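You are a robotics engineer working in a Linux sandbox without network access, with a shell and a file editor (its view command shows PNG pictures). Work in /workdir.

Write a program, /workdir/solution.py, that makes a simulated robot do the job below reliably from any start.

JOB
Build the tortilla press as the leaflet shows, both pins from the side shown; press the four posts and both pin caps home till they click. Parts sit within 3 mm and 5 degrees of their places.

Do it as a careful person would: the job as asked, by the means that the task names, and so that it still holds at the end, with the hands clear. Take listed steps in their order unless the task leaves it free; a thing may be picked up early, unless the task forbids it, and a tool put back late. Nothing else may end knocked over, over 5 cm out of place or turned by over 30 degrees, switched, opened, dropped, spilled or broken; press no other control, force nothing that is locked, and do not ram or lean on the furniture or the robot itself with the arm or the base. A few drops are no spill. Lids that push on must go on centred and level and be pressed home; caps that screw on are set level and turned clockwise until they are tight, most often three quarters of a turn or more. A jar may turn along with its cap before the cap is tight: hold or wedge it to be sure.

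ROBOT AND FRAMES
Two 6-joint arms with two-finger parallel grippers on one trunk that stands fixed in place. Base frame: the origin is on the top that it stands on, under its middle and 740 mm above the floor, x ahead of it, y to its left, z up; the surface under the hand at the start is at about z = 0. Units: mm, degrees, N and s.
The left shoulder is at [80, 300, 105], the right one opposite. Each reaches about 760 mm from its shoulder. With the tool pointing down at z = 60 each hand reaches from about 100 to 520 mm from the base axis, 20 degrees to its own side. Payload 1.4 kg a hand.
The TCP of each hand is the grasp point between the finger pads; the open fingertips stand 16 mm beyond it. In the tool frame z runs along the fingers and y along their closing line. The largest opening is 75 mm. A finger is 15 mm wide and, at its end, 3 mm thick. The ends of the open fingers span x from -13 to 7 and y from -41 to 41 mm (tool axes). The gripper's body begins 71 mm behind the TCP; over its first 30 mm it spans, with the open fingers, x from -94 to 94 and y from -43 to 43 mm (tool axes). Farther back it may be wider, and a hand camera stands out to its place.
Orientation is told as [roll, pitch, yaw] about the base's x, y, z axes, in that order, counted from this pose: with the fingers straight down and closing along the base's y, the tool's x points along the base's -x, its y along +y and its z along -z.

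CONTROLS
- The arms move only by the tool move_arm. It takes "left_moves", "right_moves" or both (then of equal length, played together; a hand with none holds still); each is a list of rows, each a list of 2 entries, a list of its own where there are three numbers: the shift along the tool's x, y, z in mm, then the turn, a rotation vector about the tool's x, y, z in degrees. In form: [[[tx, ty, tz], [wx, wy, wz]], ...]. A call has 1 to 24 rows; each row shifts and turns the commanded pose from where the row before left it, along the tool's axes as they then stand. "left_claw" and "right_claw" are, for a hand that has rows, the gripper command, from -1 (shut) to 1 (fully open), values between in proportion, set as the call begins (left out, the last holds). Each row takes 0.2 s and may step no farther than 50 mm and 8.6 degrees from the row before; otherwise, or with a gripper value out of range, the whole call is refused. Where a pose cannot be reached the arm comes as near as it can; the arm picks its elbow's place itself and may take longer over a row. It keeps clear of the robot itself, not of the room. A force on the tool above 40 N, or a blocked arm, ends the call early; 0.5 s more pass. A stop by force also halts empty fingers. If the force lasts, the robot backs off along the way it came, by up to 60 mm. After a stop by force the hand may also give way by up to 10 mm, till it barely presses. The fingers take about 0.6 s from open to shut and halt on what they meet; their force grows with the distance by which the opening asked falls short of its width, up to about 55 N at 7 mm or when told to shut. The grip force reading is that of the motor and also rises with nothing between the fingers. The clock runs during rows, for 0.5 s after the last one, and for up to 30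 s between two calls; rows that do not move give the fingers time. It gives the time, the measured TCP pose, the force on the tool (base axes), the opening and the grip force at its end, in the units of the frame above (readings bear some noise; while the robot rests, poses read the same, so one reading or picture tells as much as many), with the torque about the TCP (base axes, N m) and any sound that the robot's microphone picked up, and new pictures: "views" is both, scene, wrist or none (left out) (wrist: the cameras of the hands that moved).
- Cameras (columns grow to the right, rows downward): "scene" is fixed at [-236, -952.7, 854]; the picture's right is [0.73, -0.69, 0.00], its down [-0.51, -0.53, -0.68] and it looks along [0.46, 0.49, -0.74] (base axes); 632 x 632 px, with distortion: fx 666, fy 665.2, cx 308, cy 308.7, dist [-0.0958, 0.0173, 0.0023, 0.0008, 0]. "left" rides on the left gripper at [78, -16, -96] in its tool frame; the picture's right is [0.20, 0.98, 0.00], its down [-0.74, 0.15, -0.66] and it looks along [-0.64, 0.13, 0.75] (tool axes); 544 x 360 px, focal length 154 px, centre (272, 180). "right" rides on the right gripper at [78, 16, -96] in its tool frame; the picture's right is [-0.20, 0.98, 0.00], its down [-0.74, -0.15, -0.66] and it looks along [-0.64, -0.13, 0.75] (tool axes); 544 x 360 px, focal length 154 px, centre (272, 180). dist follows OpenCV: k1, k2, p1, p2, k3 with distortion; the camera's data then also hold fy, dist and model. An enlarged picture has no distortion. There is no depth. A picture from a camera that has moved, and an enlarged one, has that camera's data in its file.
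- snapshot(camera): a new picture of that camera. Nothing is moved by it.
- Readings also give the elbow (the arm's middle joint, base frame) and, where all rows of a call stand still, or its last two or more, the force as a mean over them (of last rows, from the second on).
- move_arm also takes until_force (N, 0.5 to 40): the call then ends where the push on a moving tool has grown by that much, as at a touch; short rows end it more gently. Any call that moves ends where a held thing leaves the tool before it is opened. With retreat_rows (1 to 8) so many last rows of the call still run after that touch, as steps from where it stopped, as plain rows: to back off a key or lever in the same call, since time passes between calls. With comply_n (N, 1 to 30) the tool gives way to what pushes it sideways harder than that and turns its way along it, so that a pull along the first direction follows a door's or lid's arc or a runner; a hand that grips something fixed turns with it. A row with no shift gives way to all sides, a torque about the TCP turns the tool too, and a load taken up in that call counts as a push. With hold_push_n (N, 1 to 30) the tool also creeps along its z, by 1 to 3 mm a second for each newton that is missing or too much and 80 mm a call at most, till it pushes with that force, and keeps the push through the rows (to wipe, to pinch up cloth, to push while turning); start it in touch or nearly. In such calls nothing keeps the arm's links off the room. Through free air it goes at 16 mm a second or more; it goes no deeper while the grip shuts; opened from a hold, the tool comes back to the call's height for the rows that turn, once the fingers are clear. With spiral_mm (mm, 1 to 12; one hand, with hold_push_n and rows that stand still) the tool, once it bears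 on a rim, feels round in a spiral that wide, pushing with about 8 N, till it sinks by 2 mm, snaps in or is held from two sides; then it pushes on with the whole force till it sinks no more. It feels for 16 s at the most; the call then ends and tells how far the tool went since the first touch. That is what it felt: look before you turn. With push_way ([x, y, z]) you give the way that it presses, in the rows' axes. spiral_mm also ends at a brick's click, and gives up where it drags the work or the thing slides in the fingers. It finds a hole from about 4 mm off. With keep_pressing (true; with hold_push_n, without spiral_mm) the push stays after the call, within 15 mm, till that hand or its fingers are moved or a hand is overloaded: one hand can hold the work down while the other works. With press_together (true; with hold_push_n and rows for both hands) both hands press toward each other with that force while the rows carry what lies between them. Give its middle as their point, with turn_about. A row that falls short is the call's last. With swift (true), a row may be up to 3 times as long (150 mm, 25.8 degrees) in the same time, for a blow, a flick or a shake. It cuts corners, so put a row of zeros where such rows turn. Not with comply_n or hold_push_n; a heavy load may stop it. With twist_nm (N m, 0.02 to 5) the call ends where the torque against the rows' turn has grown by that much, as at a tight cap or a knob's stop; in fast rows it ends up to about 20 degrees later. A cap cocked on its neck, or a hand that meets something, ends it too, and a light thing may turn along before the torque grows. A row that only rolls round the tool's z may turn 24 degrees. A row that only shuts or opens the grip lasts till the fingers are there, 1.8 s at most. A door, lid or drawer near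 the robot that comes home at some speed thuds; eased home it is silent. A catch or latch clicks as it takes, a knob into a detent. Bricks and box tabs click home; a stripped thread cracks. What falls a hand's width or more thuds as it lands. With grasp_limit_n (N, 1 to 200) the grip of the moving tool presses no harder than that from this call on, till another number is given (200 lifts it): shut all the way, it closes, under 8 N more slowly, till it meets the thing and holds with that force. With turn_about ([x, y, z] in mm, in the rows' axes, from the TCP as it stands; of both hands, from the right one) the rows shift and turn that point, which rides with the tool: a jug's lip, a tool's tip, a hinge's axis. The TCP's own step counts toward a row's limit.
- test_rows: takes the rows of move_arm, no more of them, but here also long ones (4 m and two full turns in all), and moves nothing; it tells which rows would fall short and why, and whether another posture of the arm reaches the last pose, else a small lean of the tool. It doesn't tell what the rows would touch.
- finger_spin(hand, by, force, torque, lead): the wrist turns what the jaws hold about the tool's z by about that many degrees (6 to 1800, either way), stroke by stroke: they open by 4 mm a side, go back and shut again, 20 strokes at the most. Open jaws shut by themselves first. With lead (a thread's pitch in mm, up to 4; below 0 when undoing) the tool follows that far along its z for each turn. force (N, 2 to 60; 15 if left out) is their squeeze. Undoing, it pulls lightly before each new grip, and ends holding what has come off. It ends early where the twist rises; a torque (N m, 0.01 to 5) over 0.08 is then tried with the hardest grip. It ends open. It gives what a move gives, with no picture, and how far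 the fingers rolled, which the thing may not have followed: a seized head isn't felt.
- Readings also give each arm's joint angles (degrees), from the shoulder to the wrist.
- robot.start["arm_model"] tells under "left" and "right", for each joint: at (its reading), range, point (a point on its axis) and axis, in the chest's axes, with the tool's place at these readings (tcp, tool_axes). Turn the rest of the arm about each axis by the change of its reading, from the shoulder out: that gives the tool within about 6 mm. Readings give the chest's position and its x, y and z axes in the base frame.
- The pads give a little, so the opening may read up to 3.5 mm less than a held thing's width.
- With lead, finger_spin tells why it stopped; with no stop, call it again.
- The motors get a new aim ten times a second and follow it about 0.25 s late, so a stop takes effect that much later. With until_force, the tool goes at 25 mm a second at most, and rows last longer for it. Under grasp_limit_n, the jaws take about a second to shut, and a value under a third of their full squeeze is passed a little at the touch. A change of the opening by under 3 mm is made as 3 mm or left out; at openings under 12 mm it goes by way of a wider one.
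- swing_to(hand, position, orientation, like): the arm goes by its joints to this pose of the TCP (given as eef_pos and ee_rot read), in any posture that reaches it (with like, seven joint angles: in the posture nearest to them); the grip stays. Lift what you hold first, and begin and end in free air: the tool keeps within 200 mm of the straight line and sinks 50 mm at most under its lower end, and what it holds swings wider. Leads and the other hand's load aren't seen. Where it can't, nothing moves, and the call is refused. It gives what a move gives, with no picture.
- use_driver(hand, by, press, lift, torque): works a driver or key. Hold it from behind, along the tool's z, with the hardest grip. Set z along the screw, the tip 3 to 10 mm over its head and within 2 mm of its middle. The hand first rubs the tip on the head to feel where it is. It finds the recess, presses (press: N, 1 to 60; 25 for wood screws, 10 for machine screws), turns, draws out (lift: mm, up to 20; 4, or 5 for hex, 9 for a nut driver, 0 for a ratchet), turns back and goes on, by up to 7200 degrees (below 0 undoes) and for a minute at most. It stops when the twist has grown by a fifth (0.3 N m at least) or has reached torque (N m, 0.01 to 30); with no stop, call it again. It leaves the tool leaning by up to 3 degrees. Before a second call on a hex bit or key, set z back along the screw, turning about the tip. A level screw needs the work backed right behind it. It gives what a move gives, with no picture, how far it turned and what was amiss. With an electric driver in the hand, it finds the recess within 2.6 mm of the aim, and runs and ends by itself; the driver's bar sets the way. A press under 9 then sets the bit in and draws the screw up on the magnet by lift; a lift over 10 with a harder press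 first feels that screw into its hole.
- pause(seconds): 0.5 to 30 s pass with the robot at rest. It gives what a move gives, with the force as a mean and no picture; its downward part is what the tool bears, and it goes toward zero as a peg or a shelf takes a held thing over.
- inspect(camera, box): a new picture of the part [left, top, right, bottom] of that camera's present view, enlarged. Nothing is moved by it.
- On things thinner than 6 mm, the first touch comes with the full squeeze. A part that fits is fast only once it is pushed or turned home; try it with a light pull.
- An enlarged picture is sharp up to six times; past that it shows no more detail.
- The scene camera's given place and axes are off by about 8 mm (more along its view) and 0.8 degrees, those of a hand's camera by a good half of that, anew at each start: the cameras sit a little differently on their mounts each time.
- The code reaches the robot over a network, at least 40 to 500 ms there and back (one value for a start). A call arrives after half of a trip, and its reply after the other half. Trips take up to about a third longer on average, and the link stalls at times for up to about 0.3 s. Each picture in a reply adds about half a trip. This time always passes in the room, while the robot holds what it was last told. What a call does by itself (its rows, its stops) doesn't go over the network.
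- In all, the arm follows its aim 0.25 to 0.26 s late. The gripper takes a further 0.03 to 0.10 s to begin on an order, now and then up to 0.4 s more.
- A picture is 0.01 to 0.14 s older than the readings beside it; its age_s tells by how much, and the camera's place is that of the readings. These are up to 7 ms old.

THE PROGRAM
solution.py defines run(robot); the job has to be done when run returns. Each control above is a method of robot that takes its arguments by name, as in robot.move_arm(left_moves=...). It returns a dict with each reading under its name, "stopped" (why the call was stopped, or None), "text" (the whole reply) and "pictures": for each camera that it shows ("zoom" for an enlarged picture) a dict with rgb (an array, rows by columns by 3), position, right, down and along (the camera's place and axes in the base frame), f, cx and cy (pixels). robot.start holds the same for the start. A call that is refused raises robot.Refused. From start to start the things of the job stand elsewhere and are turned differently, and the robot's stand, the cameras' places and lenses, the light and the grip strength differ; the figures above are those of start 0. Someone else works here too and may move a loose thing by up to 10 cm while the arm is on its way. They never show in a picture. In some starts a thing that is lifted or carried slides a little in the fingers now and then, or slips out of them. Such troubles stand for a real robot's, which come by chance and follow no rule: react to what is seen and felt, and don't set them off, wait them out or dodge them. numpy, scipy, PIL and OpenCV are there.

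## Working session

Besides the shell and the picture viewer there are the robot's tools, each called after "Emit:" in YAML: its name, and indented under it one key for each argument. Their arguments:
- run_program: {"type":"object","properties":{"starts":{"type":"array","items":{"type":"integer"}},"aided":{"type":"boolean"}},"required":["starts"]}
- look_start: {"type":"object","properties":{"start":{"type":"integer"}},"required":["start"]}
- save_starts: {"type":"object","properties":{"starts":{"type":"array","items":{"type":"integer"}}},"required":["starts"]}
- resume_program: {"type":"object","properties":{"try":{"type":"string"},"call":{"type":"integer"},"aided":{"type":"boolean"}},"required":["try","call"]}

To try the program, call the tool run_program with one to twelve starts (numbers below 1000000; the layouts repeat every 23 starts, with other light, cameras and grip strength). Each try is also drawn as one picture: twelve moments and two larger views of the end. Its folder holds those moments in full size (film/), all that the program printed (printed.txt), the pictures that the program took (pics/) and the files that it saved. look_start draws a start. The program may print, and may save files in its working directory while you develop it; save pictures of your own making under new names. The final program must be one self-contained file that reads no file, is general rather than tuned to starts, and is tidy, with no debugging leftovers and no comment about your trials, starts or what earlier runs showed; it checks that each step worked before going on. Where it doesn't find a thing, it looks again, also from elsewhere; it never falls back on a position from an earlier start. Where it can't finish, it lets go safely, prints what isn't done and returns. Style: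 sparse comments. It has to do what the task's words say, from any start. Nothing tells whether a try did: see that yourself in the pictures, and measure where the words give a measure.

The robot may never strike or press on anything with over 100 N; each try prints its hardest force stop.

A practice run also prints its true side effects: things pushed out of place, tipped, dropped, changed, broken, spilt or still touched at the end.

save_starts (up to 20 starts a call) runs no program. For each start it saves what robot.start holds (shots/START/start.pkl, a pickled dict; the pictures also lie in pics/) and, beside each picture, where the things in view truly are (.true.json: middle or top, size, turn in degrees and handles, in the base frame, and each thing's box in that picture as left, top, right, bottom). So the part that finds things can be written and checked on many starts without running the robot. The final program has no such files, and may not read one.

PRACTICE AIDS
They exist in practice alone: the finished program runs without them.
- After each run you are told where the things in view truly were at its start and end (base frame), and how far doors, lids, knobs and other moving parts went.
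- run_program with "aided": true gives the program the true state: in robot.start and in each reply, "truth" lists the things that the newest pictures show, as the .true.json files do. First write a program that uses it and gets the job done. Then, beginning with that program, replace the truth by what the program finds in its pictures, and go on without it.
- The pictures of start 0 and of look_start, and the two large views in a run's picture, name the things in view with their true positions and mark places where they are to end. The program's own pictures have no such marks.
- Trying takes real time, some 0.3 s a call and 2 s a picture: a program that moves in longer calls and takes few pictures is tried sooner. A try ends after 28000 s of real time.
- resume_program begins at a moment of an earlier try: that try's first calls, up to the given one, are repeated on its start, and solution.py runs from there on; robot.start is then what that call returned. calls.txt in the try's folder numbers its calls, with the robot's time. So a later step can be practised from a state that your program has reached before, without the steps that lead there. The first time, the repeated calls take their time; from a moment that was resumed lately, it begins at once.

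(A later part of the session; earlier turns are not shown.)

```bash
cd /workdir; cat src/e_arm.py src/f_cell.py
```

```text
class Trouble(Exception):
    """A step went wrong and may be tried again."""


class Arm:
    """Moves a hand in true poses; a filter learns from the pictures how these differ from the readings."""
    LASTING = [1.5, 1.5, 1.5, 2.5, 2.5, 2.5, 10, 10, 3, 0.25, 0.3, 0.7, 0.8]
    PASSING = np.array([0.3, 0.25, 0.3, 0.4, 0.4, 0.4])
    PLAY = np.array([0.12, 0.03, 0.04, 0.1, 0.1, 0.1])
    STIFFNESS = np.array([6, 6, 6, 0.26, 0.24, 0.24])
    LIMB_BALLS = 15

    def __init__(self, cell, side):
        start = cell.robot.start
        self.cell, self.side, self.sign = cell, side, 1 if side == "left" else -1
        self.chain = Chain(start["arm_model"][side], np.array(start["chest position"]))
        self.errors = np.zeros(19)
        self.doubt = np.diag(np.concatenate([self.LASTING, self.PASSING]) ** 2)
        self.hand, self.limbs = Thing(side + " hand"), Thing(side + " arm", T=np.eye(4))
        self.held = self.grip = self.first_grip = self.width = self.q = self.gap = None
        self.take_readings(start)
        self.aim = self.read
        self.mount = inv(self.read) @ camera_pose(cell.picture(side))
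        self.camera_y = -16 * self.sign

    def take_readings(self, reply):
        R = Rotation.from_euler("xyz", reply[self.side + "_ee_rot"], degrees=True).as_matrix() @ DOWN
        self.read = pose(R, reply[self.side + "_eef_pos"])
        self.force = np.array(reply[self.side + "_force"])
        q, gap = self.chain.joints(self.read), reply[self.side + "_finger_gap"]
        travel = 0 if self.q is None else np.linalg.norm(q - self.q)
        if travel > 0.25:
            keep = np.concatenate([np.ones(13), np.exp(-travel / 120 - (self.PLAY / self.PASSING) ** 2 / 2)])
            self.errors *= keep
            self.doubt *= np.outer(keep, keep)
            self.doubt[13:, 13:] += np.diag((1 - keep[13:] ** 2) * self.PASSING ** 2)
        if self.gap is None or abs(gap - self.gap) > 0.15:
            self.gap, self.hand.shape = gap, gripper_shape(max(gap, 0))
        self.q = q
        self.set_hand(self.true_pose(q, self.errors))

    def set_hand(self, T):
        self.hand.T = T
        if self.held:
            self.held.T = T @ self.grip

    def joint_errors(self, q, errors):
        lever = np.cumsum((np.sin(np.radians(np.cumsum(q[1:4]) - [0, self.chain.bend, 0])) * [2.6, 2.5, 1.3])[::-1])[::-1]
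        sideways = np.sin(np.radians(q[4])) * np.cos(np.radians(q[1:4].sum()))
        return errors[:6] + errors[13:] + np.concatenate([[0], errors[9:13] * [lever[0] - 3, lever[1] - 2, lever[2], sideways], [0]])

    def true_pose(self, q, errors):
        return shift(*errors[6:9]) @ self.chain.tool(q + self.joint_errors(q, errors))

    def joints_for(self, T):
        true = self.chain.joints(shift(*-self.errors[6:9]) @ T)
        return true - self.joint_errors(true - self.errors[:6], self.errors)

    def rough_joints(self, T):
        return self.chain.joints(shift(*-self.errors[6:9]) @ T) - self.errors[:6]

    def sensitivity(self):
        back = inv(self.true_pose(self.q, self.errors))
        return np.column_stack([10 * twist(back @ self.true_pose(self.q, self.errors + 0.1 * d)) for d in np.eye(19)])

    def spread(self):
        J = self.sensitivity()
        return np.linalg.cholesky(J @ self.doubt @ J.T + 1e-4 * np.eye(6))

    def loosen(self, times):
        self.doubt[13:, 13:] += np.diag((times * self.PASSING) ** 2)

    def learn(self):
        """Takes in the hand's pose as just fitted."""
        J, seen = self.sensitivity(), self.hand.T
        if self.held:
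            self.grip = inv(seen) @ self.held.T
            distance, angle = apart(inv(self.grip) @ Cell.PAD, inv(self.first_grip) @ Cell.PAD)
            if distance > 3.5 or angle > 4:
                self.first_grip = self.grip
        S = J @ self.doubt @ J.T + 1e-4 * np.eye(6)
        K = self.doubt @ J.T @ np.linalg.inv(S)
        for _ in range(2):
            self.errors = self.errors + K @ twist(inv(self.true_pose(self.q, self.errors)) @ seen)
        self.doubt = self.doubt - K @ (S - self.hand.covariance) @ K.T
        self.loosen(0.1)
        self.set_hand(self.true_pose(self.q, self.errors))

    def bones(self, q):
        """Shoulder, elbow, the knee of the forearm, wrist, and the wrist's last motor."""
        q = q + self.errors[:6]
        b, swing = self.chain.bones(q) + self.errors[6:9], rot(Z * q[0])
        return b[0], b[1], b[1] - 55 * (swing @ rot(Y * q[1:3].sum()))[:, 0], b[2], b[3] - 45 * (swing @ rot(Y * q[1:4].sum()))[:, 0]

    def balls(self, T, gap, q):
        """Gripper and limbs as balls in the room."""
        own, (shoulder, elbow, knee, wrist, motor) = gripper_balls(int(round(gap)), self.camera_y), self.bones(q)
        centres = np.vstack([apply(T, own[:, :3]), np.linspace(shoulder, elbow, 8)[1:], np.linspace(knee, wrist, 7), motor])
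        return centres, np.concatenate([own[:, 3], [42] * 6, [55, 52, 50], [45] * 5, [40]])

    def dress(self):
        shoulder, elbow, knee, wrist, motor = self.bones(self.q)
        s = self.limbs.shape = Shape().solid(beam(shoulder * (1, 1, 0), shoulder + 30 * Z, 54))
        for a, b, radius in ((shoulder, elbow, 46), (elbow, knee, 50), (knee, wrist, 46), (wrist, motor, 44)):
            s.solid(beam(a - 36 * unit(b - a), b + 36 * unit(b - a), radius))
        s.solid(apply(self.hand.T, beam((-20, 0, -108), (98, self.camera_y * 1.2, -96), 16)))

    def rows_to(self, aims):
        rows = []
        for T in aims:
            step = twist(inv(self.aim) @ T)
            rows.append([step[:3].tolist(), step[3:].tolist()])
            self.aim = T
        return rows

    def objection(self, path):
        """What the robot says to a way through these joint angles; nothing moves."""
        aim, rows = self.aim, self.rows_to([self.chain.tool(q) for q in path[::-1 - (len(path) - 1) // 24][::-1]])
        self.aim = aim
        return self.cell.robot.test_rows(**{self.side + "_moves": rows})["text"]

    def can_hold(self, T):
        """The other arm counts only once it is parked."""
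        text = self.objection([self.joints_for(T)])
        return "no clear posture" not in text or "other arm" in text and not self.cell.parked(self.cell.other(self))

    def send(self, aims, gap=None, touching=False, **options):
        """Runs through poses given as they are read."""
        if gap is not None:
            options[self.side + "_claw"] = float(np.clip(gap / 37.5 - 1, -1, 1))
        for i in range(0, len(aims), 24):
            reply = self.cell.move(**{self.side + "_moves": self.rows_to(aims[i:i + 24])}, **options)
            if reply["stopped"] or "out of reach" in reply["text"]:
                break
        self.keep_track(reply, touching)
        return reply

    def keep_track(self, reply, touching):
        """The commanded pose is not told; in free air the readings scatter about it."""
        distance, angle = apart(self.aim, self.read)
        if reply["stopped"] or "out of reach" in reply["text"] or not touching and (distance > 3.5 or angle > 1.5):
            self.aim = self.read
        elif not touching:
            self.aim = between(self.aim, self.read, 0.2)

    def aim_for(self, T):
        q = self.joints_for(T)
        if self.chain.slack(q) < -3:
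            raise Trouble(f"the {self.side} hand cannot reach its aim")
        return self.chain.tool(q)

    def loaded(self, T, point, force):
        """The angles to ask of the soft joints so that they hold a pose while a point of the hand pushes with a force."""
        q, point = self.joints_for(T), apply(inv(T), point)
        levers = np.array([apply(self.chain.tool(q + d) - self.chain.tool(q - d), point) for d in np.eye(6)]) / np.radians(2000)
        return q + levers @ force / self.STIFFNESS

    def lines(self, poses, pace):
        return self.steps(map(self.aim_for, poses), pace)

    def steps(self, ends, pace):
        aims = [self.aim]
        for end in ends:
            start, (distance, angle) = aims[-1], apart(aims[-1], end)
            aims += [between(start, end, s) for s in eased(max(distance / pace, angle / 6))]
        return aims[1:]

    def glide(self, T, pace=16, **options):
        return self.send(self.lines([T], pace), **options)

    def lift(self, height):
        q = np.clip(self.joints_for(backed(self.hand.T, height)), *Chain.ENDS)
        self.send(self.steps([self.chain.tool(q)], 14))

    def trace(self, poses, pace):
        return self.send(self.lines(poses, pace), touching=True)

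    def arrive(self, T, back):
        """Always comes in from the same side, so that the lag of the joints repeats and is made up for."""
        around = 4 * unit(np.cross(Z, T[:3, 3] - self.chain.foot))
        if self.send(self.lines([shift(*(back + around)) @ T, shift(*0.3 * back) @ T, T], 12))["stopped"]:
            raise Trouble(f"the {self.side} hand was stopped")
        self.aim = self.read

    def settle(self, T, pace=16, within=2.5):
        for _ in range(3):
            if self.glide(T, pace)["stopped"]:
                raise Trouble(f"the {self.side} hand was stopped")
            if apart(self.hand.T, T)[0] < within:
                return
        if apart(self.hand.T, T)[0] > 5:
            raise Trouble(f"the {self.side} hand does not get to its aim")

    def wiggle(self, end, sides, rows=18, period=6):
        """Goes to a pose given as it is read, circling by two sideways offsets that fade at the end."""
        k = np.arange(1, rows + 1)
        size, turn = np.minimum(1, np.minimum(k / 2, (rows - k) / 3)), 2 * np.pi * k / period
        offsets = np.outer(size * np.sin(turn), sides[0]) + np.outer(size * np.cos(turn), sides[1])
        return self.send([shift(*d) @ between(self.aim, end, s) for d, s in zip(offsets, k / rows)], touching=True)

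    def follow(self, path, gap=None):
        path = [self.chain.joints(self.aim), *path[1:]]
        dense = np.vstack([np.linspace(a, b, 2 + int(np.abs(b - a).max() / 2)) for a, b in zip(path, path[1:])])
        poses = [self.chain.tool(q) for q in dense]
        pace = 32 if self.held else 44
        effort = [max(*np.divide(apart(A, B), (pace, 7.8)), np.abs(b - a).max() / 12) for A, B, a, b in zip(poses, poses[1:], dense, dense[1:])]
        length = np.concatenate([[0], np.cumsum(np.add(effort, 1e-6))])
        at = length[-1] * eased(length[-1])
        return self.send([self.chain.tool(q) for q in np.column_stack([np.interp(at, length, j) for j in dense.T])], gap)

    def set_gap(self, gap):
        self.send([self.aim] * 2, gap, touching=True)


def backed(tool, height):
    """The tool's pose moved as straight up as it can be without its fingers closing in on what is between them."""
    return shift(*height * unit(Z - tool[:3, 1] * np.clip(tool[2, 1], -0.8, 0.8))) @ tool


def eased(length):
    """Fractions of a way that is so many full steps long, starting and ending gently."""
    n = 1
    while True:
        k = np.arange(n)
        steps = np.minimum(1, np.minimum(0.5 * (k + 1), 0.3 * (n - k)))
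        if steps.sum() >= length:
            return np.cumsum(steps) / steps.sum()
        n += 1


def table_grid(step):
    x, y = np.meshgrid(np.arange(-60, 760, step), np.arange(-860, 860, step))
    return np.column_stack([x.ravel(), y.ravel(), np.zeros(x.size)])


Match = namedtuple("Match", "merit agreed seen worst")


class Lost(Trouble):
    def __init__(self, thing):
        super().__init__(f"the {thing.name} is not seen where it was expected")
        self.thing = thing


class Part(Thing):
    """A thing that rests on the table or on its parent, with the doubt about its pose (room axes)."""
    STILL = np.array([1.5, 1.5, 0.2, 0.15, 0.15, 0.6])
    PUT = np.array([2.5, 2.5, 0.3, 0.5, 0.5, 3.0])

    def __init__(self, name, shape, T=None, parent=None):
        super().__init__(name, shape, T)
        self.parent, self.doubt, self.floor, self.built = parent, self.PUT, None, False

    def middle(self):
        C = self.shape.corners()
        return apply(self.T, (C.min(0) + C.max(0)) / 2)

    def corners(self):
        return apply(self.T, self.shape.corners())

    def level(self):
        if self.floor is not None:
            up = self.T[:3, np.abs(self.T[2, :3]).argmax()]
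            up, c = up * np.sign(up[2]), self.middle()
            self.T = pose(rot(unit(np.cross(up, Z)) * np.degrees(np.arccos(min(up[2], 1)))), c) @ shift(*-c) @ self.T
        low = self.corners()[:, 2].min()
        if self.floor is not None or low < 3:
            self.T = shift(0, 0, (self.floor or 0) - low) @ self.T


class Cell:
    """The robot, what it knows of the table, and how it looks and gets about."""
    IN_HAND = np.array([2.0, 0.4, 2.0, 1.2, 3.0, 1.0])
    PAD = shift(-0.5, 0, 9)

    def __init__(self, robot):
        self.robot, self.things, self.clicks = robot, [], 0
        self.pictures = dict(robot.start["pictures"])
        self.arms = [Arm(self, side) for side in ("left", "right")]
        self.scene = Thing("scene camera", T=camera_pose(self.picture("scene")))
        stand = Shape().solid(beam(0 * Z, 85 * Z, 54)).solid(beam((0, 0, 60), (-180, 0, 720), 27))
        for arm in self.arms:
            foot = arm.chain.foot * (1, 1, 0)
            stand.solid(foot + corners_of((-35, -104, 30), (34, 104, 58)))
        self.stand = Thing("stand", stand, np.eye(4))
        eye, along = self.scene.T[:3, 3], self.scene.T[:3, 2]
        grid, self.rests = table_grid(30), {}
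        self.keep_in_sight(grid[(np.linalg.norm(grid - eye + along * eye[2] / along[2], axis=1) < 400) & (grid[:, 0] > 60)])

    def picture(self, camera):
        if camera not in self.pictures:
            self.pictures[camera] = self.robot.snapshot(camera=camera)["pictures"][camera]
        return self.pictures[camera]

    def named(self, name):
        return [t for t in self.things if t.name == name]

    def other(self, arm):
        return self.arms[self.arms[0] is arm]

    def move(self, **call):
        reply = self.robot.move_arm(**call)
        for arm in self.arms:
            arm.take_readings(reply)
        return self.listen(reply)

    def push(self, pushes, force):
        """Each hand holds its pose and pushes at its point along its direction; true if the robot does so."""
        ends = {arm: (arm.aim, arm.chain.tool(np.clip(arm.loaded(T, point, force * way), *Chain.ENDS))) for arm, (T, point, way) in pushes.items()}
        shares = eased(min(max(apart(*pair)[0] for pair in ends.values()) / 6, 20))
        reply = self.move(**{arm.side + "_moves": arm.rows_to([between(*pair, s) for s in shares]) for arm, pair in ends.items()})
        last = re.search(r"out of reach.*?row (\d+)", reply["text"])
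        for arm, pair in ends.items():
            if reply["stopped"]:
                arm.aim = arm.read
            elif last:
                arm.aim = between(*pair, np.append(0, shares)[int(last[1]) - 1:][:2].mean())
        return not (reply["stopped"] or last)

    def press(self, pushes):
        """Pushes harder and harder, then lets off; true if something clicked."""
< truncated lines 324-364 >
        xy = C[:, :2] / depth
        xy = xy * (1 + p.get("dist", [0])[0] * np.minimum((xy ** 2).sum(1, keepdims=True), 1))
        lo, hi = (np.clip(p["f"] * v + (p["cx"], p["cy"]), 0, size) for v in ((xy - margin / depth).min(0), (xy + margin / depth).max(0)))
        return lo, hi, size, p["f"] / np.median(depth)

    def zoom(self, eye, points, margin=10):
        lo, hi, size, _ = self.frame(eye, points, margin)
        half = size / 2 * max(1 / 6, *((hi - lo) / size))
        middle = np.clip((lo + hi) / 2, half, size - half)
        return self.view(eye, self.enlarge(eye, [*(middle - half), *(middle + half)]))

    def mosaic(self, eye, points, detail):
        """One picture of some points, put together from enlarged ones, with about so many pixels per mm."""
        lo, hi, size, plain = self.frame(eye, points, 0)
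        counts = np.ceil((hi - lo + 1) / size * np.clip(0.9 * detail / plain, 1, 6)).astype(int)
        half = size / 2 * np.clip(1.06 * ((hi - lo) / counts / size).max(), 1 / 6, 1)
        middles = [np.clip(lo + (hi - lo) * (np.array(at) + 0.5) / counts, half, size - half) for at in np.ndindex(*counts)]
        tiles = [self.enlarge(eye, [*(middle - half), *(middle + half)]) for middle in middles]
        f = np.median([t["f"] for t in tiles])
        spans = np.array([(np.array([(0, 0), size]) - (t["cx"], t["cy"])) * f / t["f"] for t in tiles])
        origin = spans[:, 0].min(0)
        rgb = np.zeros((*np.int32(spans[:, 1].max(0) - origin)[::-1], 3), np.uint8)
        for t, span in zip(tiles, spans):
            scale = f / t["f"]
            warp = np.column_stack([scale * np.eye(2), span[0] - origin + (scale - 1) / 2])
            cv2.warpAffine(np.ascontiguousarray(t["rgb"]), warp, rgb.shape[1::-1], rgb, cv2.INTER_LINEAR, cv2.BORDER_TRANSPARENT)
        return self.view(eye, dict(rgb=rgb, f=f, cx=-origin[0], cy=-origin[1]))

    def witness(self, eye, thing, focus, margin):
        """A further view with its camera fitted to the thing, or None if it shows too little of that."""
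        view = self.zoom(eye, focus, margin)
        camera = view.carrier = Thing(T=view.carrier.T)
        spreads = [(shift(*thing.middle()), np.hypot(thing.doubt, (4, 4, 3, 0.4, 0.4, 0.7)))] + ([(eye.hand.T, eye.spread())] if eye else [])
        camera.T = thing.T @ inv(search([view], thing, spreads)) @ camera.T
        share, count = fit([(view, thing)], [camera], [Tie(None, camera, *spreads[0])])[0]
        return view if share > 0.65 and share * count > 40 else None

    def observe(self, arm, resting, focus, margin=10, witness=None, play=IN_HAND):
        """Refines the pose of a hand, of resting things, which lie on the first of them, and, given play, of what it holds."""
        views = [self.zoom(arm, focus, margin + 2 * np.linalg.norm(arm.spread()[:3]))] + [witness] * bool(witness)
        for thing in resting:
            thing.level()
        hidden = [t for t in resting if all(len(view.samples(t)[0]) < 16 for view in views)]
        if hidden == resting and arm.held:
            return
        resting = [t for t in resting[:-1] if t not in hidden] + resting[-1:]
        everything = self.things + [view.carrier for view in views]
        before, results = [t.T for t in everything], []
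        for times in (1, 2.5, 5):
            results.append((self.match(arm, views, resting, times, play), [(t.T, t.covariance) for t in everything]))
            for t, T in zip(everything, before):
                t.T = T
            if results[-1][0].agreed > 0.76:
                break
        match, state = max(results, key=lambda r: r[0].merit)
        if match.seen < 0.5:
            raise Lost(match.worst)
        for t, (T, covariance) in zip(everything, state):
            t.T, t.covariance = T, covariance
        arm.learn()
        for thing in resting:
            thing.doubt = np.minimum(thing.doubt, Part.STILL if thing.floor is not None else 1.5)

    def match(self, arm, views, resting, times, play):
        """Fits all poses with so many times the usual doubt; what strays far has to fit the better for it."""
        root, held, cameras = resting[0], [arm.held] * bool(arm.held and play.any()), [view.carrier for view in views]
        spreads = {t: (shift(*t.middle()), t.doubt * (times, times, 1, 1, 1, times)) for t in resting}
        ties = [Tie(None, root, *spreads[root]), Tie(None, arm.hand, arm.hand.T, arm.spread())]
        ties += [Tie(root, camera, spreads[root][0], (3, 3, 3, 0.5, 0.5, 0.5)) for camera in cameras[1:]]
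        loose, in_hand = [Tie(root, t, *spreads[t]) for t in resting[1:]], times * play
        if held:
            loose.append(Tie(arm.hand, Thing(T=arm.hand.T @ arm.first_grip), arm.hand.T @ self.PAD, in_hand))
            loose[-1].b = arm.held
        T = search(views[:1], root, [spreads[root], (arm.hand.T, arm.spread() * (0.8 + 0.4 * times))])
        arm.set_hand(root.T @ inv(T) @ arm.hand.T)
        was = root.T
        fit([(view, root) for view in views], [root] + cameras, ties)
        root.T, now = was, root.T
        self.carry(root, now)
        arm.set_hand(arm.hand.T)
        for thing in resting[1:]:
            self.carry(thing, search(views, thing, [(shift(*thing.middle()), spreads[thing][1])], 600))
        if held:
            arm.held.T = search(views, arm.held, [(arm.hand.T @ self.PAD, in_hand)], 900)
        things, was = resting + held, [t.T for t in resting]
        quality = fit([(view, thing) for view in views for thing in things], things + cameras, ties + loose, 4.0)
        for thing, T in zip(resting, was):
            thing.T, now = T, thing.T
            self.carry(thing, now, resting)
        if not held:
            arm.set_hand(arm.hand.T)
        shares, counts = np.reshape(quality, (len(views), len(things), 2)).T
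        seen = (shares * np.minimum(1, shares * counts / 15)).max(1)
        seen = np.minimum(seen, [lengthwise(views, t, t.name == "lever") + 0.08 for t in things])
        agreed = np.minimum(np.average(shares, 1, np.minimum(counts, 50) + 1e-6), seen)
        strain = sum(((times * tie.strain()) ** 2).sum() for tie in ties[:1] + loose)
        return Match(agreed.sum() - min(0.008 * strain, 0.25), agreed.min(), seen.min(), things[seen.argmin()])

    def gaps(self, centres, radii, ignore=()):
        """How far each ball is from the table and the things on it."""
        out = centres[:, 2] - radii
        for thing in self.things + [self.stand]:
            if thing not in ignore:
                P = apply(inv(thing.T), centres)
                for solid in thing.shape.solids:
                    if (((P - solid.centre) ** 2).sum(1) < (solid.radius + radii + 30) ** 2).any():
                        out = np.minimum(out, solid.distance(P) - radii)
        return out

    def drop(self, part, way=-Z):
        """How far a part can go before it touches something."""
        P = apply(part.T, part.shape.edges[::10, :3])
        return next((d for d in range(0, 400, 2) if self.gaps(P + d * way, np.zeros(len(P)), [part]).min() < 0), 0)

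    def room(self, arm, T, gap, ignore=(), q=None):
        """The clearance of each ball of the arm as a multiple of what it should have."""
        q = arm.rough_joints(T) if q is None else q
        centres, radii = arm.balls(T, gap, q)
        needed = np.minimum(1.3 + 0.07 * np.linalg.norm(centres - apply(T, self.PAD[:3, 3]), axis=1), 16)
        needed[:24] = 2.0
        gaps, (shoulder, elbow) = self.gaps(centres, radii, ignore), arm.bones(q)[:2]
        P, axis = centres[:-Arm.LIMB_BALLS] - shoulder, unit(elbow - shoulder)
        own = np.linalg.norm(P - np.outer(np.maximum(P @ axis, 0), axis), axis=1) - radii[:len(P)] - 40
        gaps[:len(P)] = np.minimum(gaps[:len(P)], own)
        return gaps / needed

    @staticmethod
    def spacing(a, b):
        return (np.linalg.norm(a[0][:, None] - b[0], axis=2) - a[1][:, None] - b[1]).min()

    def freedom(self, arm, q, gap):
        T, other = arm.true_pose(q, arm.errors), self.other(arm)
        free = self.room(arm, T, gap, [arm.held], q)
        free[:24] /= 5
        free = [free.min()]
        mine, theirs = arm.balls(T, gap, q), other.balls(other.hand.T, other.gap, other.q)
        if arm.held:
            P = np.vstack([arm.held.shape.edges[::14, :3], arm.held.shape.corners()])
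            load = apply(T @ arm.grip, P), np.zeros(len(P))
            free.append(self.gaps(*load, [arm.held]).min() / 12)
            mine = np.vstack([mine[0], load[0]]), np.concatenate([mine[1], load[1]])
        return min(*free, self.spacing(mine, theirs) / 30)

    def raised(self, arm, q, up, back):
        T = arm.chain.tool(q)
        out = (T[:3, 3] - arm.chain.foot) * (1, 1, 0)
        inward = unit(out) * min(back, max(np.linalg.norm(out) - 230, 0))
        return np.clip(arm.chain.joints(shift(*(up * Z - inward)) @ T), Chain.LOW + (1, 1, 12, 1, 1, 1), Chain.HIGH - 1)

    def route(self, arm, goal, gap):
        """A way by the joints that keeps clear of everything known, or None."""
        ends = [self.freedom(arm, q, gap) for q in (arm.q, goal)]
        best = (0.55, None)
        for up, back in ((0, 0), (30, 0), (65, 15), (60, 110), (110, 60), (120, 200), (190, 130), (200, 300)):
            path = [arm.q] + [self.raised(arm, q, up, back) for q in (arm.q, goal) if up] + [goal]
            Q = np.vstack([np.linspace(a, b, 2 + int(np.abs((b - a) * (1, 1, 1, 0.5, 0.5, 0.4)).max() / 2.5))[1:] for a, b in zip(path, path[1:])])
            least = 9
            for q in Q[:-1]:
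                wanted = min(1.5, *(max(0.8 * e, 0.05) + np.abs(q - p).max() / 25 for e, p in zip(ends, (arm.q, goal))))
                least = min(least, (self.freedom(arm, q, gap) - min(0, *ends)) / wanted)
                if least < best[0]:
                    break
            if least > best[0] and "would meet" not in arm.objection(Q):
                best = least, path
            if best[0] >= 1:
                break
        return best[1]

    def rise(self, arm):
        """Lifts an empty hand till its fingers could shut on nothing."""
        height = max(range(0, 71, 10), key=lambda h: min(self.freedom(arm, arm.rough_joints(backed(arm.hand.T, h)), 0), 1))
        if height:
            arm.lift(height)

    def travel(self, arm, goal, gap=None):
        """Goes to a pose or to joint angles."""
        goal = arm.joints_for(goal) if goal.ndim == 2 else goal
        if arm.chain.slack(goal) < -3:
            raise Trouble(f"the {arm.side} hand cannot reach its aim")
        if gap is not None and gap < arm.gap - 2:
            self.rise(arm)
        widest = max(arm.gap, gap or 0)
        path = self.route(arm, goal, widest)
        if path is None:
            raise Trouble(f"the {arm.side} hand finds no free way")
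        if arm.follow(path, gap)["stopped"] or apart(arm.read, arm.chain.tool(goal))[0] > 25:
            raise Trouble(f"the {arm.side} hand was stopped on its way")

    def parked(self, arm):
        return np.abs(self.rests[arm] - arm.q).max() < 5

    def park(self, arm):
        """Sends an arm to wait; the other one goes first if it bars the way."""
        if not self.parked(arm):
            try:
                self.travel(arm, self.rests[arm])
            except Trouble:
                for mover in (self.other(arm), arm):
                    self.travel(mover, self.rests[mover])

    def keep_in_sight(self, points):
        """Chooses for each arm a place to wait where it hides few of the points from the scene camera."""
        eye = self.scene.T[:3, 3]
        rays = (points - eye) / np.linalg.norm(points - eye, axis=1, keepdims=True)

        def cost(arm, q):
            centres, radii = arm.balls(arm.chain.tool(q), 75, q)
            hidden = ((centres - eye) ** 2).sum(1) - (rays @ (centres - eye).T) ** 2 < (radii + 10) ** 2
            return hidden.any(1).mean() + abs(q[0]) / 1500 + q[1] / 800

        for arm in self.arms:
            choices = [np.array([swing * arm.sign, *bends, 0, 0.0]) for swing in range(55, 131, 15) for bends in ((-18, 105, 70), (0, 88, 69))]
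            self.rests[arm] = min(choices, key=lambda q: cost(arm, q))

    def overlook(self, target, distance, ways=(-Z,), arms=None, showing=None):
        """Brings one of the hands' cameras to look at a point, as nearly as it can in one of the ways; it may have to show a thing's points."""
        sight = pose(rot(-Y * 14))
        leaning = [unit(way + lean * side) for way in ways for lean in (0.02, 0.3, 0.6, 1.0) for side in spokes(way, 8)]
        poses = np.array([pose(np.column_stack([x, np.cross(z, x), z]), target - far * distance * z) @ inv(sight)
                          for far in (1, 0.8) for z in leaning for x in spokes(z, 12)])
        choices = []
        for arm in arms or self.arms:
            q = arm.rough_joints(poses @ shift(*-arm.mount[:3, 3]))
            slack, probe = arm.chain.slack(q), self.view(arm, self.picture(arm.side))
            probe.screens = [(t, margin) for t, margin in probe.screens if t is not arm.hand]
            cost = 6 * (1 - (poses[:, :3, :3] @ sight[:3, 2] @ np.transpose(ways)).max(1)) + np.abs(q - arm.q).max(1) / 400
            cost += np.maximum(15 - slack, 0) / 30 + 1 - np.linalg.norm(poses[:, :3, 3] - target, axis=1) / distance
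            choices += [(c, arm, joints, probe) for c, joints in zip(cost[slack > 3], q[slack > 3])]
        for _, arm, q, probe in sorted(choices, key=lambda c: c[0])[:150 * len(ways)]:
            probe.carrier = Thing(T=arm.true_pose(q, arm.errors))
            if probe.carrier.T[2, 3] > 125 and (not showing or probe.shows(*showing).mean() > 0.85):
                if self.freedom(arm, q, arm.gap) > 2 and self.route(arm, q, arm.gap):
                    self.travel(arm, q)
                    return arm
        return None

    def find_fingers(self, arm):
        """Finds where the hand's camera truly sits from the outline of the fingers."""
        camera, sights = Thing(T=np.eye(4)), []
        for gap, half in ((75, 84), (24, 57)):
            if abs(arm.gap - gap) > 3:
                arm.set_gap(gap)
            p = self.picture(arm.side)
            box = [p["cx"] - half, p["cy"] - half / 1.5, p["cx"] + half, p["cy"] + half / 1.5]
            fingers = gripper_shape(arm.gap)
            fingers.solids = []
            sights.append((View(self.enlarge(arm, box), camera, arm.mount), Thing("fingers", fingers, np.eye(4))))
        spread = (arm.mount, np.array([4.5, 4.5, 8, 0.4, 0.4, 0.4]))
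        tie, results = Tie(None, camera, *spread), []
        for view, fingers in sights:
            camera.T = np.eye(4)
            camera.T = inv(search([view], fingers, [spread], 3000))
            results.append((min(share for share, _ in fit(sights, [camera], [tie], 8.0)), camera.T))
        share, T = max(results, key=lambda r: r[0])
        if share > 0.7:
            arm.mount = T @ arm.mount
        return share > 0.7
```

```bash
cd /workdir; cat dev/hooks.py dev/full.py dev/b.sh dev/lg.sh dev/sm.py src/j_run.py; python3 dev/sm.py 039
```

```text
import pickle, time, os, traceback, sys
np.set_printoptions(precision=2, suppress=True, linewidth=200)
LOG = open('log.txt', 'w')
STATE = dict(calls=0, obs=0, t0=time.time(), pics=[])
DUMP = True
cv2.setNumThreads(1)


def log(*a):
    print(f"[{STATE['calls']}]", *a, file=LOG, flush=True)


def _draw(view, things):
    im = np.ascontiguousarray(view.rgb).copy()
    for t in things:
        s = view.samples(t, 5)
        if len(s[0]) < 1: continue
        tr = edge_rows(view, t, s, 0.8)[2]
        for u, w in zip(view.project(apply(t.T, s[0])), tr):
            cv2.circle(im, tuple(int(v) for v in u * 16), 14, (0, 255, 0) if w > .5 else (255, 0, 255), -1, cv2.LINE_AA, 4)
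    return im


class Spy:
    def __init__(s, robot):
        s._r = robot; s.start = robot.start; s.Refused = robot.Refused

    def __getattr__(s, n):
        if n.startswith('_'): raise AttributeError(n)
        f = getattr(s._r, n)

        def g(**k):
            STATE['calls'] += 1
            r = f(**k)
            if n == 'move_arm':
                extra = [l for l in r['text'].split('\n') if not l.startswith(('left_', 'right_', 'chest', 't:', 'left joints', 'right joints'))]
                for h in ('left', 'right'):
                    if h + '_moves' in k:
                        log('   mv', h[0], len(k[h + '_moves']), 't', r['t'], r[h + '_eef_pos'], 'F', r[h + '_force'], 'gap', r[h + '_finger_gap'],
                            {a: np.round(b, 2).tolist() for a, b in k.items() if 'moves' not in a} or '', r['stopped'] or '', extra or '')
            if n == 'test_rows' and ('meet' in r['text'] or 'no clear' in r['text'] or len(k) > 1): log('   test', *[(a[0], len(b)) for a, b in k.items()], r['text'][-150:])
            if n == 'inspect': STATE['pics'] = STATE['pics'][-3:] + [{a: b for a, b in r['pictures']['zoom'].items() if a != 'rgb'}]
            if r.get('truth'): STATE['truth'] = r['truth']
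            return r
        return g

    def __getstate__(s): return {}


def _wrap():
    observe, match, zoom, solve, fingers = Cell.observe, Cell.match, Cell.zoom, Planner.solve, Cell.find_fingers
    os.makedirs('obs', exist_ok=True)
    seen = []

    def zoom2(self, *a, **k):
        v = zoom(self, *a, **k); seen.append(v); return v

    def match2(self, *a, **k):
        r = match(self, *a, **k); STATE['m'].append(f'{r.merit:.2f} {r.agreed:.2f} {r.seen:.2f} {r.worst.name}'); return r

    def observe2(self, arm, resting, focus, margin=10, witness=None, play=Cell.IN_HAND):
        seen.clear(); STATE['m'] = []; STATE['obs'] += 1
        things = resting + [arm.held] * bool(arm.held)
        was = [inv(arm.hand.T) @ t.T for t in things]
        if DUMP:
            with open(f"obs/{STATE['calls'] + 1:04d}.pkl", 'wb') as f: _P(f).dump((self, arm, resting, focus, margin, witness and witness.carrier))
        try:
            return observe(self, arm, resting, focus, margin, witness, play)
        finally:
            log('obs', arm.side[0] + 'w' * bool(witness), STATE['m'], *[f"{t.name}: {twist(inv(w) @ inv(arm.hand.T) @ t.T).round(1)}" for t, w in zip(things, was)])
            for i, v in enumerate(seen + [witness] * bool(witness)):
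                cv2.imwrite(f"obs/o{STATE['calls']:04d}_{i}.jpg", _draw(v, things)[:, :, ::-1], [1, 88])
            if DUMP:
                with open(f"obs/{STATE['calls']:04d}.pics", 'wb') as f: pickle.dump(STATE['pics'][-2:], f)

    def solve2(self):
        t = time.time(); steps = solve(self)
        log('plan', self.part.name, f'{self.total:.1f} {time.time() - t:.1f}s', *[describe(s) for s in steps])
        return steps

    def fingers2(self, arm):
        m = arm.mount; r = fingers(self, arm); log('fingers', arm.side, r, twist(inv(m) @ arm.mount)); return r

    examine, recover = Survey.examine, Builder.recover

    def examine2(self, view, *a, **k):
        t = time.time(); before = list(self.cell.things)
        with open(f"obs/v{STATE['calls']:04d}.pkl", 'wb') as f: _P(f).dump((self, view.carrier, view.mount, dict(f=view.f, cx=view.centre[0] + .5, cy=view.centre[1] + .5)))
        cv2.imwrite(f"obs/v{STATE['calls']:04d}.png", view.rgb[:, :, ::-1])
        import fcntl
        with open('/tmp/off_lock%d' % (os.getpid() % 2 if view.size[0] > 1000 else os.getpid()), 'w') as lock:
            fcntl.flock(lock, fcntl.LOCK_EX); examine(self, view, *a, **k); view.distances = None
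        log('examined', view.rgb.shape[:2], f'{time.time() - t:.0f}s', [(t.name, *t.middle().round()[:2].astype(int).tolist()) for t in self.cell.things if t not in before])
        cv2.imwrite(f"obs/o{STATE['calls']:04d}_s.jpg", _draw(view, self.cell.things)[:, :, ::-1], [1, 88])

    def recover2(self, trouble):
        log('TROUBLE', trouble, [f'{fr.name}:{fr.lineno}' for fr in traceback.extract_tb(trouble.__traceback__)])
        recover(self, trouble)

    Survey.examine, Builder.recover = examine2, recover2
    Cell.observe, Cell.match, Cell.zoom, Planner.solve, Cell.find_fingers = observe2, match2, zoom2, solve2, fingers2


def describe(s):
    a, b = s.source[1] @ s.grasp.T, s.target[1] @ s.grasp.T
    return f"| {s.arm.side[0]} w{s.grasp.width}/{s.grasp.opening} tilt {tilt_of(a) * np.sign(a[2, 0] + 1e-6):.0f}>{tilt_of(b) * np.sign(b[2, 0] + 1e-6):.0f} to {b[:3, 3].round()}"


NAMES = {'press base': 'base', 'press lid': 'lid', 'press lever': 'lever', 'hinge pin': 'pin', 'pin cap': 'cap', 'pin board': 'board', 'post rack': 'rack', 'gift crate': 'crate', 'cactus jelly jar': 'jar', 'tortilla press leaflet': 'leaflet'}


def true_parts(truth):
    out = []
    for t in truth:
        n, (x, y, z), yaw = NAMES.get(t['name'], t['name']), t['centre'], t['yaw']
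        if n not in KINDS: continue
        if n in POSTS:
            w, h, _ = POSTS[n]
            T = flat(x, y, yaw + 270, 8) @ pose(rot(X * 90)) @ shift(0, 0, -h / 2) if t['tilt'] > 45 else flat(x, y, yaw + 90, z - h / 2)
        else:
            T = {'pin': flat(x, y, yaw, z) @ shift(0, -38), 'cap': flat(x, y, yaw + 180, z)}.get(n, flat(x, y, yaw + 90) @ shift({'lid': -13, 'lever': -10.5}.get(n, 0)))
        out.append(Part(n, KINDS[n].shape, T))
        if n not in ROUND: out[-1].floor = 0
    return out


def from_truth(cell, truth):
    cell.things += true_parts(truth)
    if not cell.named('board'):
        p = cell.named('cap')[0]
        cell.things.append(Part('board', KINDS['board'].shape, p.T @ shift(*-np.array(CAP_PLACES[0])))); cell.things[-1].floor = 0
    for p in cell.named('pin') + cell.named('cap'): p.parent = cell.named('board')[0]




class _P(pickle.Pickler):
    def persistent_id(s, o):
        if isinstance(o, type) and globals().get(o.__name__) is o and o.__module__ == __name__: return o.__name__
        if isinstance(o, Shape) and hasattr(o, 'key'): return o.key
        if isinstance(o, Shape) and any(o is k.shape for k in KINDS.values()): return ('_kind', ([n for n, k in KINDS.items() if k.shape is o][0],))
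        if isinstance(o, np.ndarray) and o.ndim == 3 and o.dtype == np.uint8: return ('_blank', o.shape)
        if isinstance(o, Spy) or isinstance(o, View) or callable(o) and getattr(o, '__name__', '') in ('<lambda>', 'price'): return 'None'


class _U(pickle.Unpickler):
    def persistent_load(s, n): return globals().get(n) if isinstance(n, str) else globals()[n[0]](*n[1])


def _kind(n): return KINDS[n].shape


def _blank(*shape): return np.zeros(shape, np.uint8)


def _keyed(n, f):
    def g(*a):
        s = f(*a); s.key = (n, a); return s
    return g


for _n in [n for n in list(globals()) if n.endswith('_shape') and n != 'finger_shape']: globals()[_n] = _keyed(_n, globals()[_n])


def checkpoint(name, obj):
    log('checkpoint', name)
    with open(f'cp_{STATE["calls"]:04d}_{name}.pkl', 'wb') as f: _P(f).dump(obj)


def restore(robot, path):
    import glob
    path = sorted(glob.glob('/workdir/runs/' + path))[-1]
    obj = _U(open(path, 'rb')).load()
    STATE['calls'] = int(os.path.basename(path)[3:7])
    obj[0].cell.robot = Spy(robot)
    for t in obj[0].cell.things: t.name = NAMES.get(t.name, t.name)
    return obj


def _points(*names):
    def wrapped(n, f):
        def g(self, *a):
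            checkpoint(n, (self, *a))
            return f(self, *a)
        return g
    for n in names: setattr(Builder, n, wrapped(n, getattr(Builder, n)))


def dev_scene(cell, base):
    v = cell.zoom(None, base.corners(), 40)
    T = search([v], base, [(shift(*base.middle()), [15, 15, 8, .6, .6, 1.])], 3000)
    cell.scene.T = base.T @ inv(T) @ cell.scene.T
    log('scene', fit([(v, base)], [cell.scene], [Tie(None, cell.scene, shift(*base.middle()), [10, 10, 10, .8, .8, .8])]))
_run = run
def run(robot):
    _wrap(); _points('fit_post', 'lay', 'review', 'fit_pin', 'fit_cap')
    try: _run(Spy(robot))
    except Exception: traceback.print_exc(file=sys.stdout); traceback.print_exc(file=LOG)
    log('END', f"{time.time() - STATE['t0']:.0f}s", f'cpu {time.process_time():.0f}s', 'MB', __import__('resource').getrusage(0).ru_maxrss // 1024)
#!/bin/sh
cd /workdir; cat src/*.py dev/hooks.py dev/$1.py > solution.py; python3 -m py_compile solution.py; rm -rf __pycache__
#!/bin/sh
# lg.sh RUN [from] [to]: the log without plain moves
awk -v a=${2:-0} -v b=${3:-99999} '{n=substr($1,2)+0} n>=a&&n<=b' $(ls -d /workdir/runs/$1* | tail -1)/log.txt | grep -v -E "^\[[0-9]+\]    mv .*gap [0-9.]+ +(\{'(left|right)_claw': [-0-9.]+\})? *$" | sed 's/array//g; s/  */ /g' | cut -c1-${4:-190}
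import re,sys,glob
# per run: calls per stage, press forces, troubles
for f in sorted(glob.glob('/workdir/runs/'+sys.argv[1]+'*/log.txt')):
    L=open(f).read().split('\n'); out=[]; last=None; p=None; low=1
    for l in L:
        m=re.match(r'\[(\d+)\]\s+(\S+)\s*(.*)',l)
        if not m: continue
        n,k,rest=int(m[1]),m[2],m[3]
        if k in('checkpoint','END'):
            if last and n>last[0]: out.append(f"{last[1].replace('fit_','')[:4]}:{n-last[0]}"+(f'@{p}' if p else ''))
            last=(n,rest); p=None
        if k=='press': p=rest.split()[0]
        if k=='TROUBLE': out.append('!!')
        if k=='mv' and 'left the tool' in rest: out.append('slip')
        if k=='mv' and 'thud' in rest: out.append('thud')
        if k=='mv' and 'force' in rest: out.append('STOP')
        if k=='mv' and 'out of reach' in rest and out[-1:]!=['refused']: out.append('refused')
    print(f.split('start')[1].split('/')[0],*out)


def run(robot):
    builder = Builder(Cell(robot))
    steps = builder.steps()
    while steps and builder.attempt(*steps[0][1:]):
        steps.pop(0)
    builder.attempt(builder.withdraw, recovering=False)
    print("Not done: " + ", ".join(step[0] for step in steps) + "." if steps else "The press is built.")
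115 post:141@18 post:82@14 post:44@10 post:46@10 lay:39 pin:42 cap:81@22 revi:10 lay:36 pin:43 cap:219@22 revi:10 lay:2
116 post:50@18 post:43@14 post:51@18 post:56@10 lay:57 pin:47 cap:58@18 revi:9 lay:62 pin:40 cap:71@34 revi:9 lay:2
118 post:73@14 post:89@22 post:54@14 slip !! post:138 !! post:225 post:119
120 post:66@18 post:69@14 post:46@2 !! post:120 post:22@10 lay:56 pin:40 cap:65@26 revi:10 lay:37 pin:36 cap:73@18 revi:10 lay:18
121 post:43@14 post:57@6 post:62@18 slip !! post:164 !! post:196 !! post:125 post:86@10 lay:37 pin:41 cap:63@18 revi:10 lay:38 pin:44 cap:88@30 revi:10 lay:2
124 post:64@22 post:79@22 post:28@30 post:48@18 lay:51 pin:42 cap:66@30 revi:10 lay:45 pin:42 cap:67@18 revi:10 lay:2
127 post:42@18 post:42@18 post:68@10 post:63@14 lay:34 !! pin:93 revi:5 !! lay:67 revi:5 !! lay:64 revi:5 lay:16 cap:72@22 revi:10 lay:35 pin:46 cap:91@18 revi:10 lay:2
129 post:62@18 post:67@10 post:59@14 post:46@14 lay:48 pin:44 cap:66@34 revi:10 slip !! lay:111 lay:33 pin:54 cap:259@18 revi:11 lay:2
130 post:70@10 post:56@10 post:61@14 post:42@10 refused lay:78 pin:48 cap:70@22 revi:9 lay:40 pin:41 cap:66@22 revi:9 lay:2
132 post:51@14 post:52@18 post:59@6 post:67@22 lay:39 pin:49 cap:62@30 revi:9 lay:40 pin:37 cap:66@26 revi:9 lay:2
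136 post:53@22 post:51@18 post:83@22 post:63@18 lay:61 pin:61 cap:85@22 revi:9 lay:55 pin:60 cap:58@18 revi:9 lay:2
137 post:44@10 post:70@18 post:48@6 post:54@14 lay:57 pin:47 cap:63@30 revi:9 lay:37 pin:41 cap:65@18 revi:10 lay:2
```

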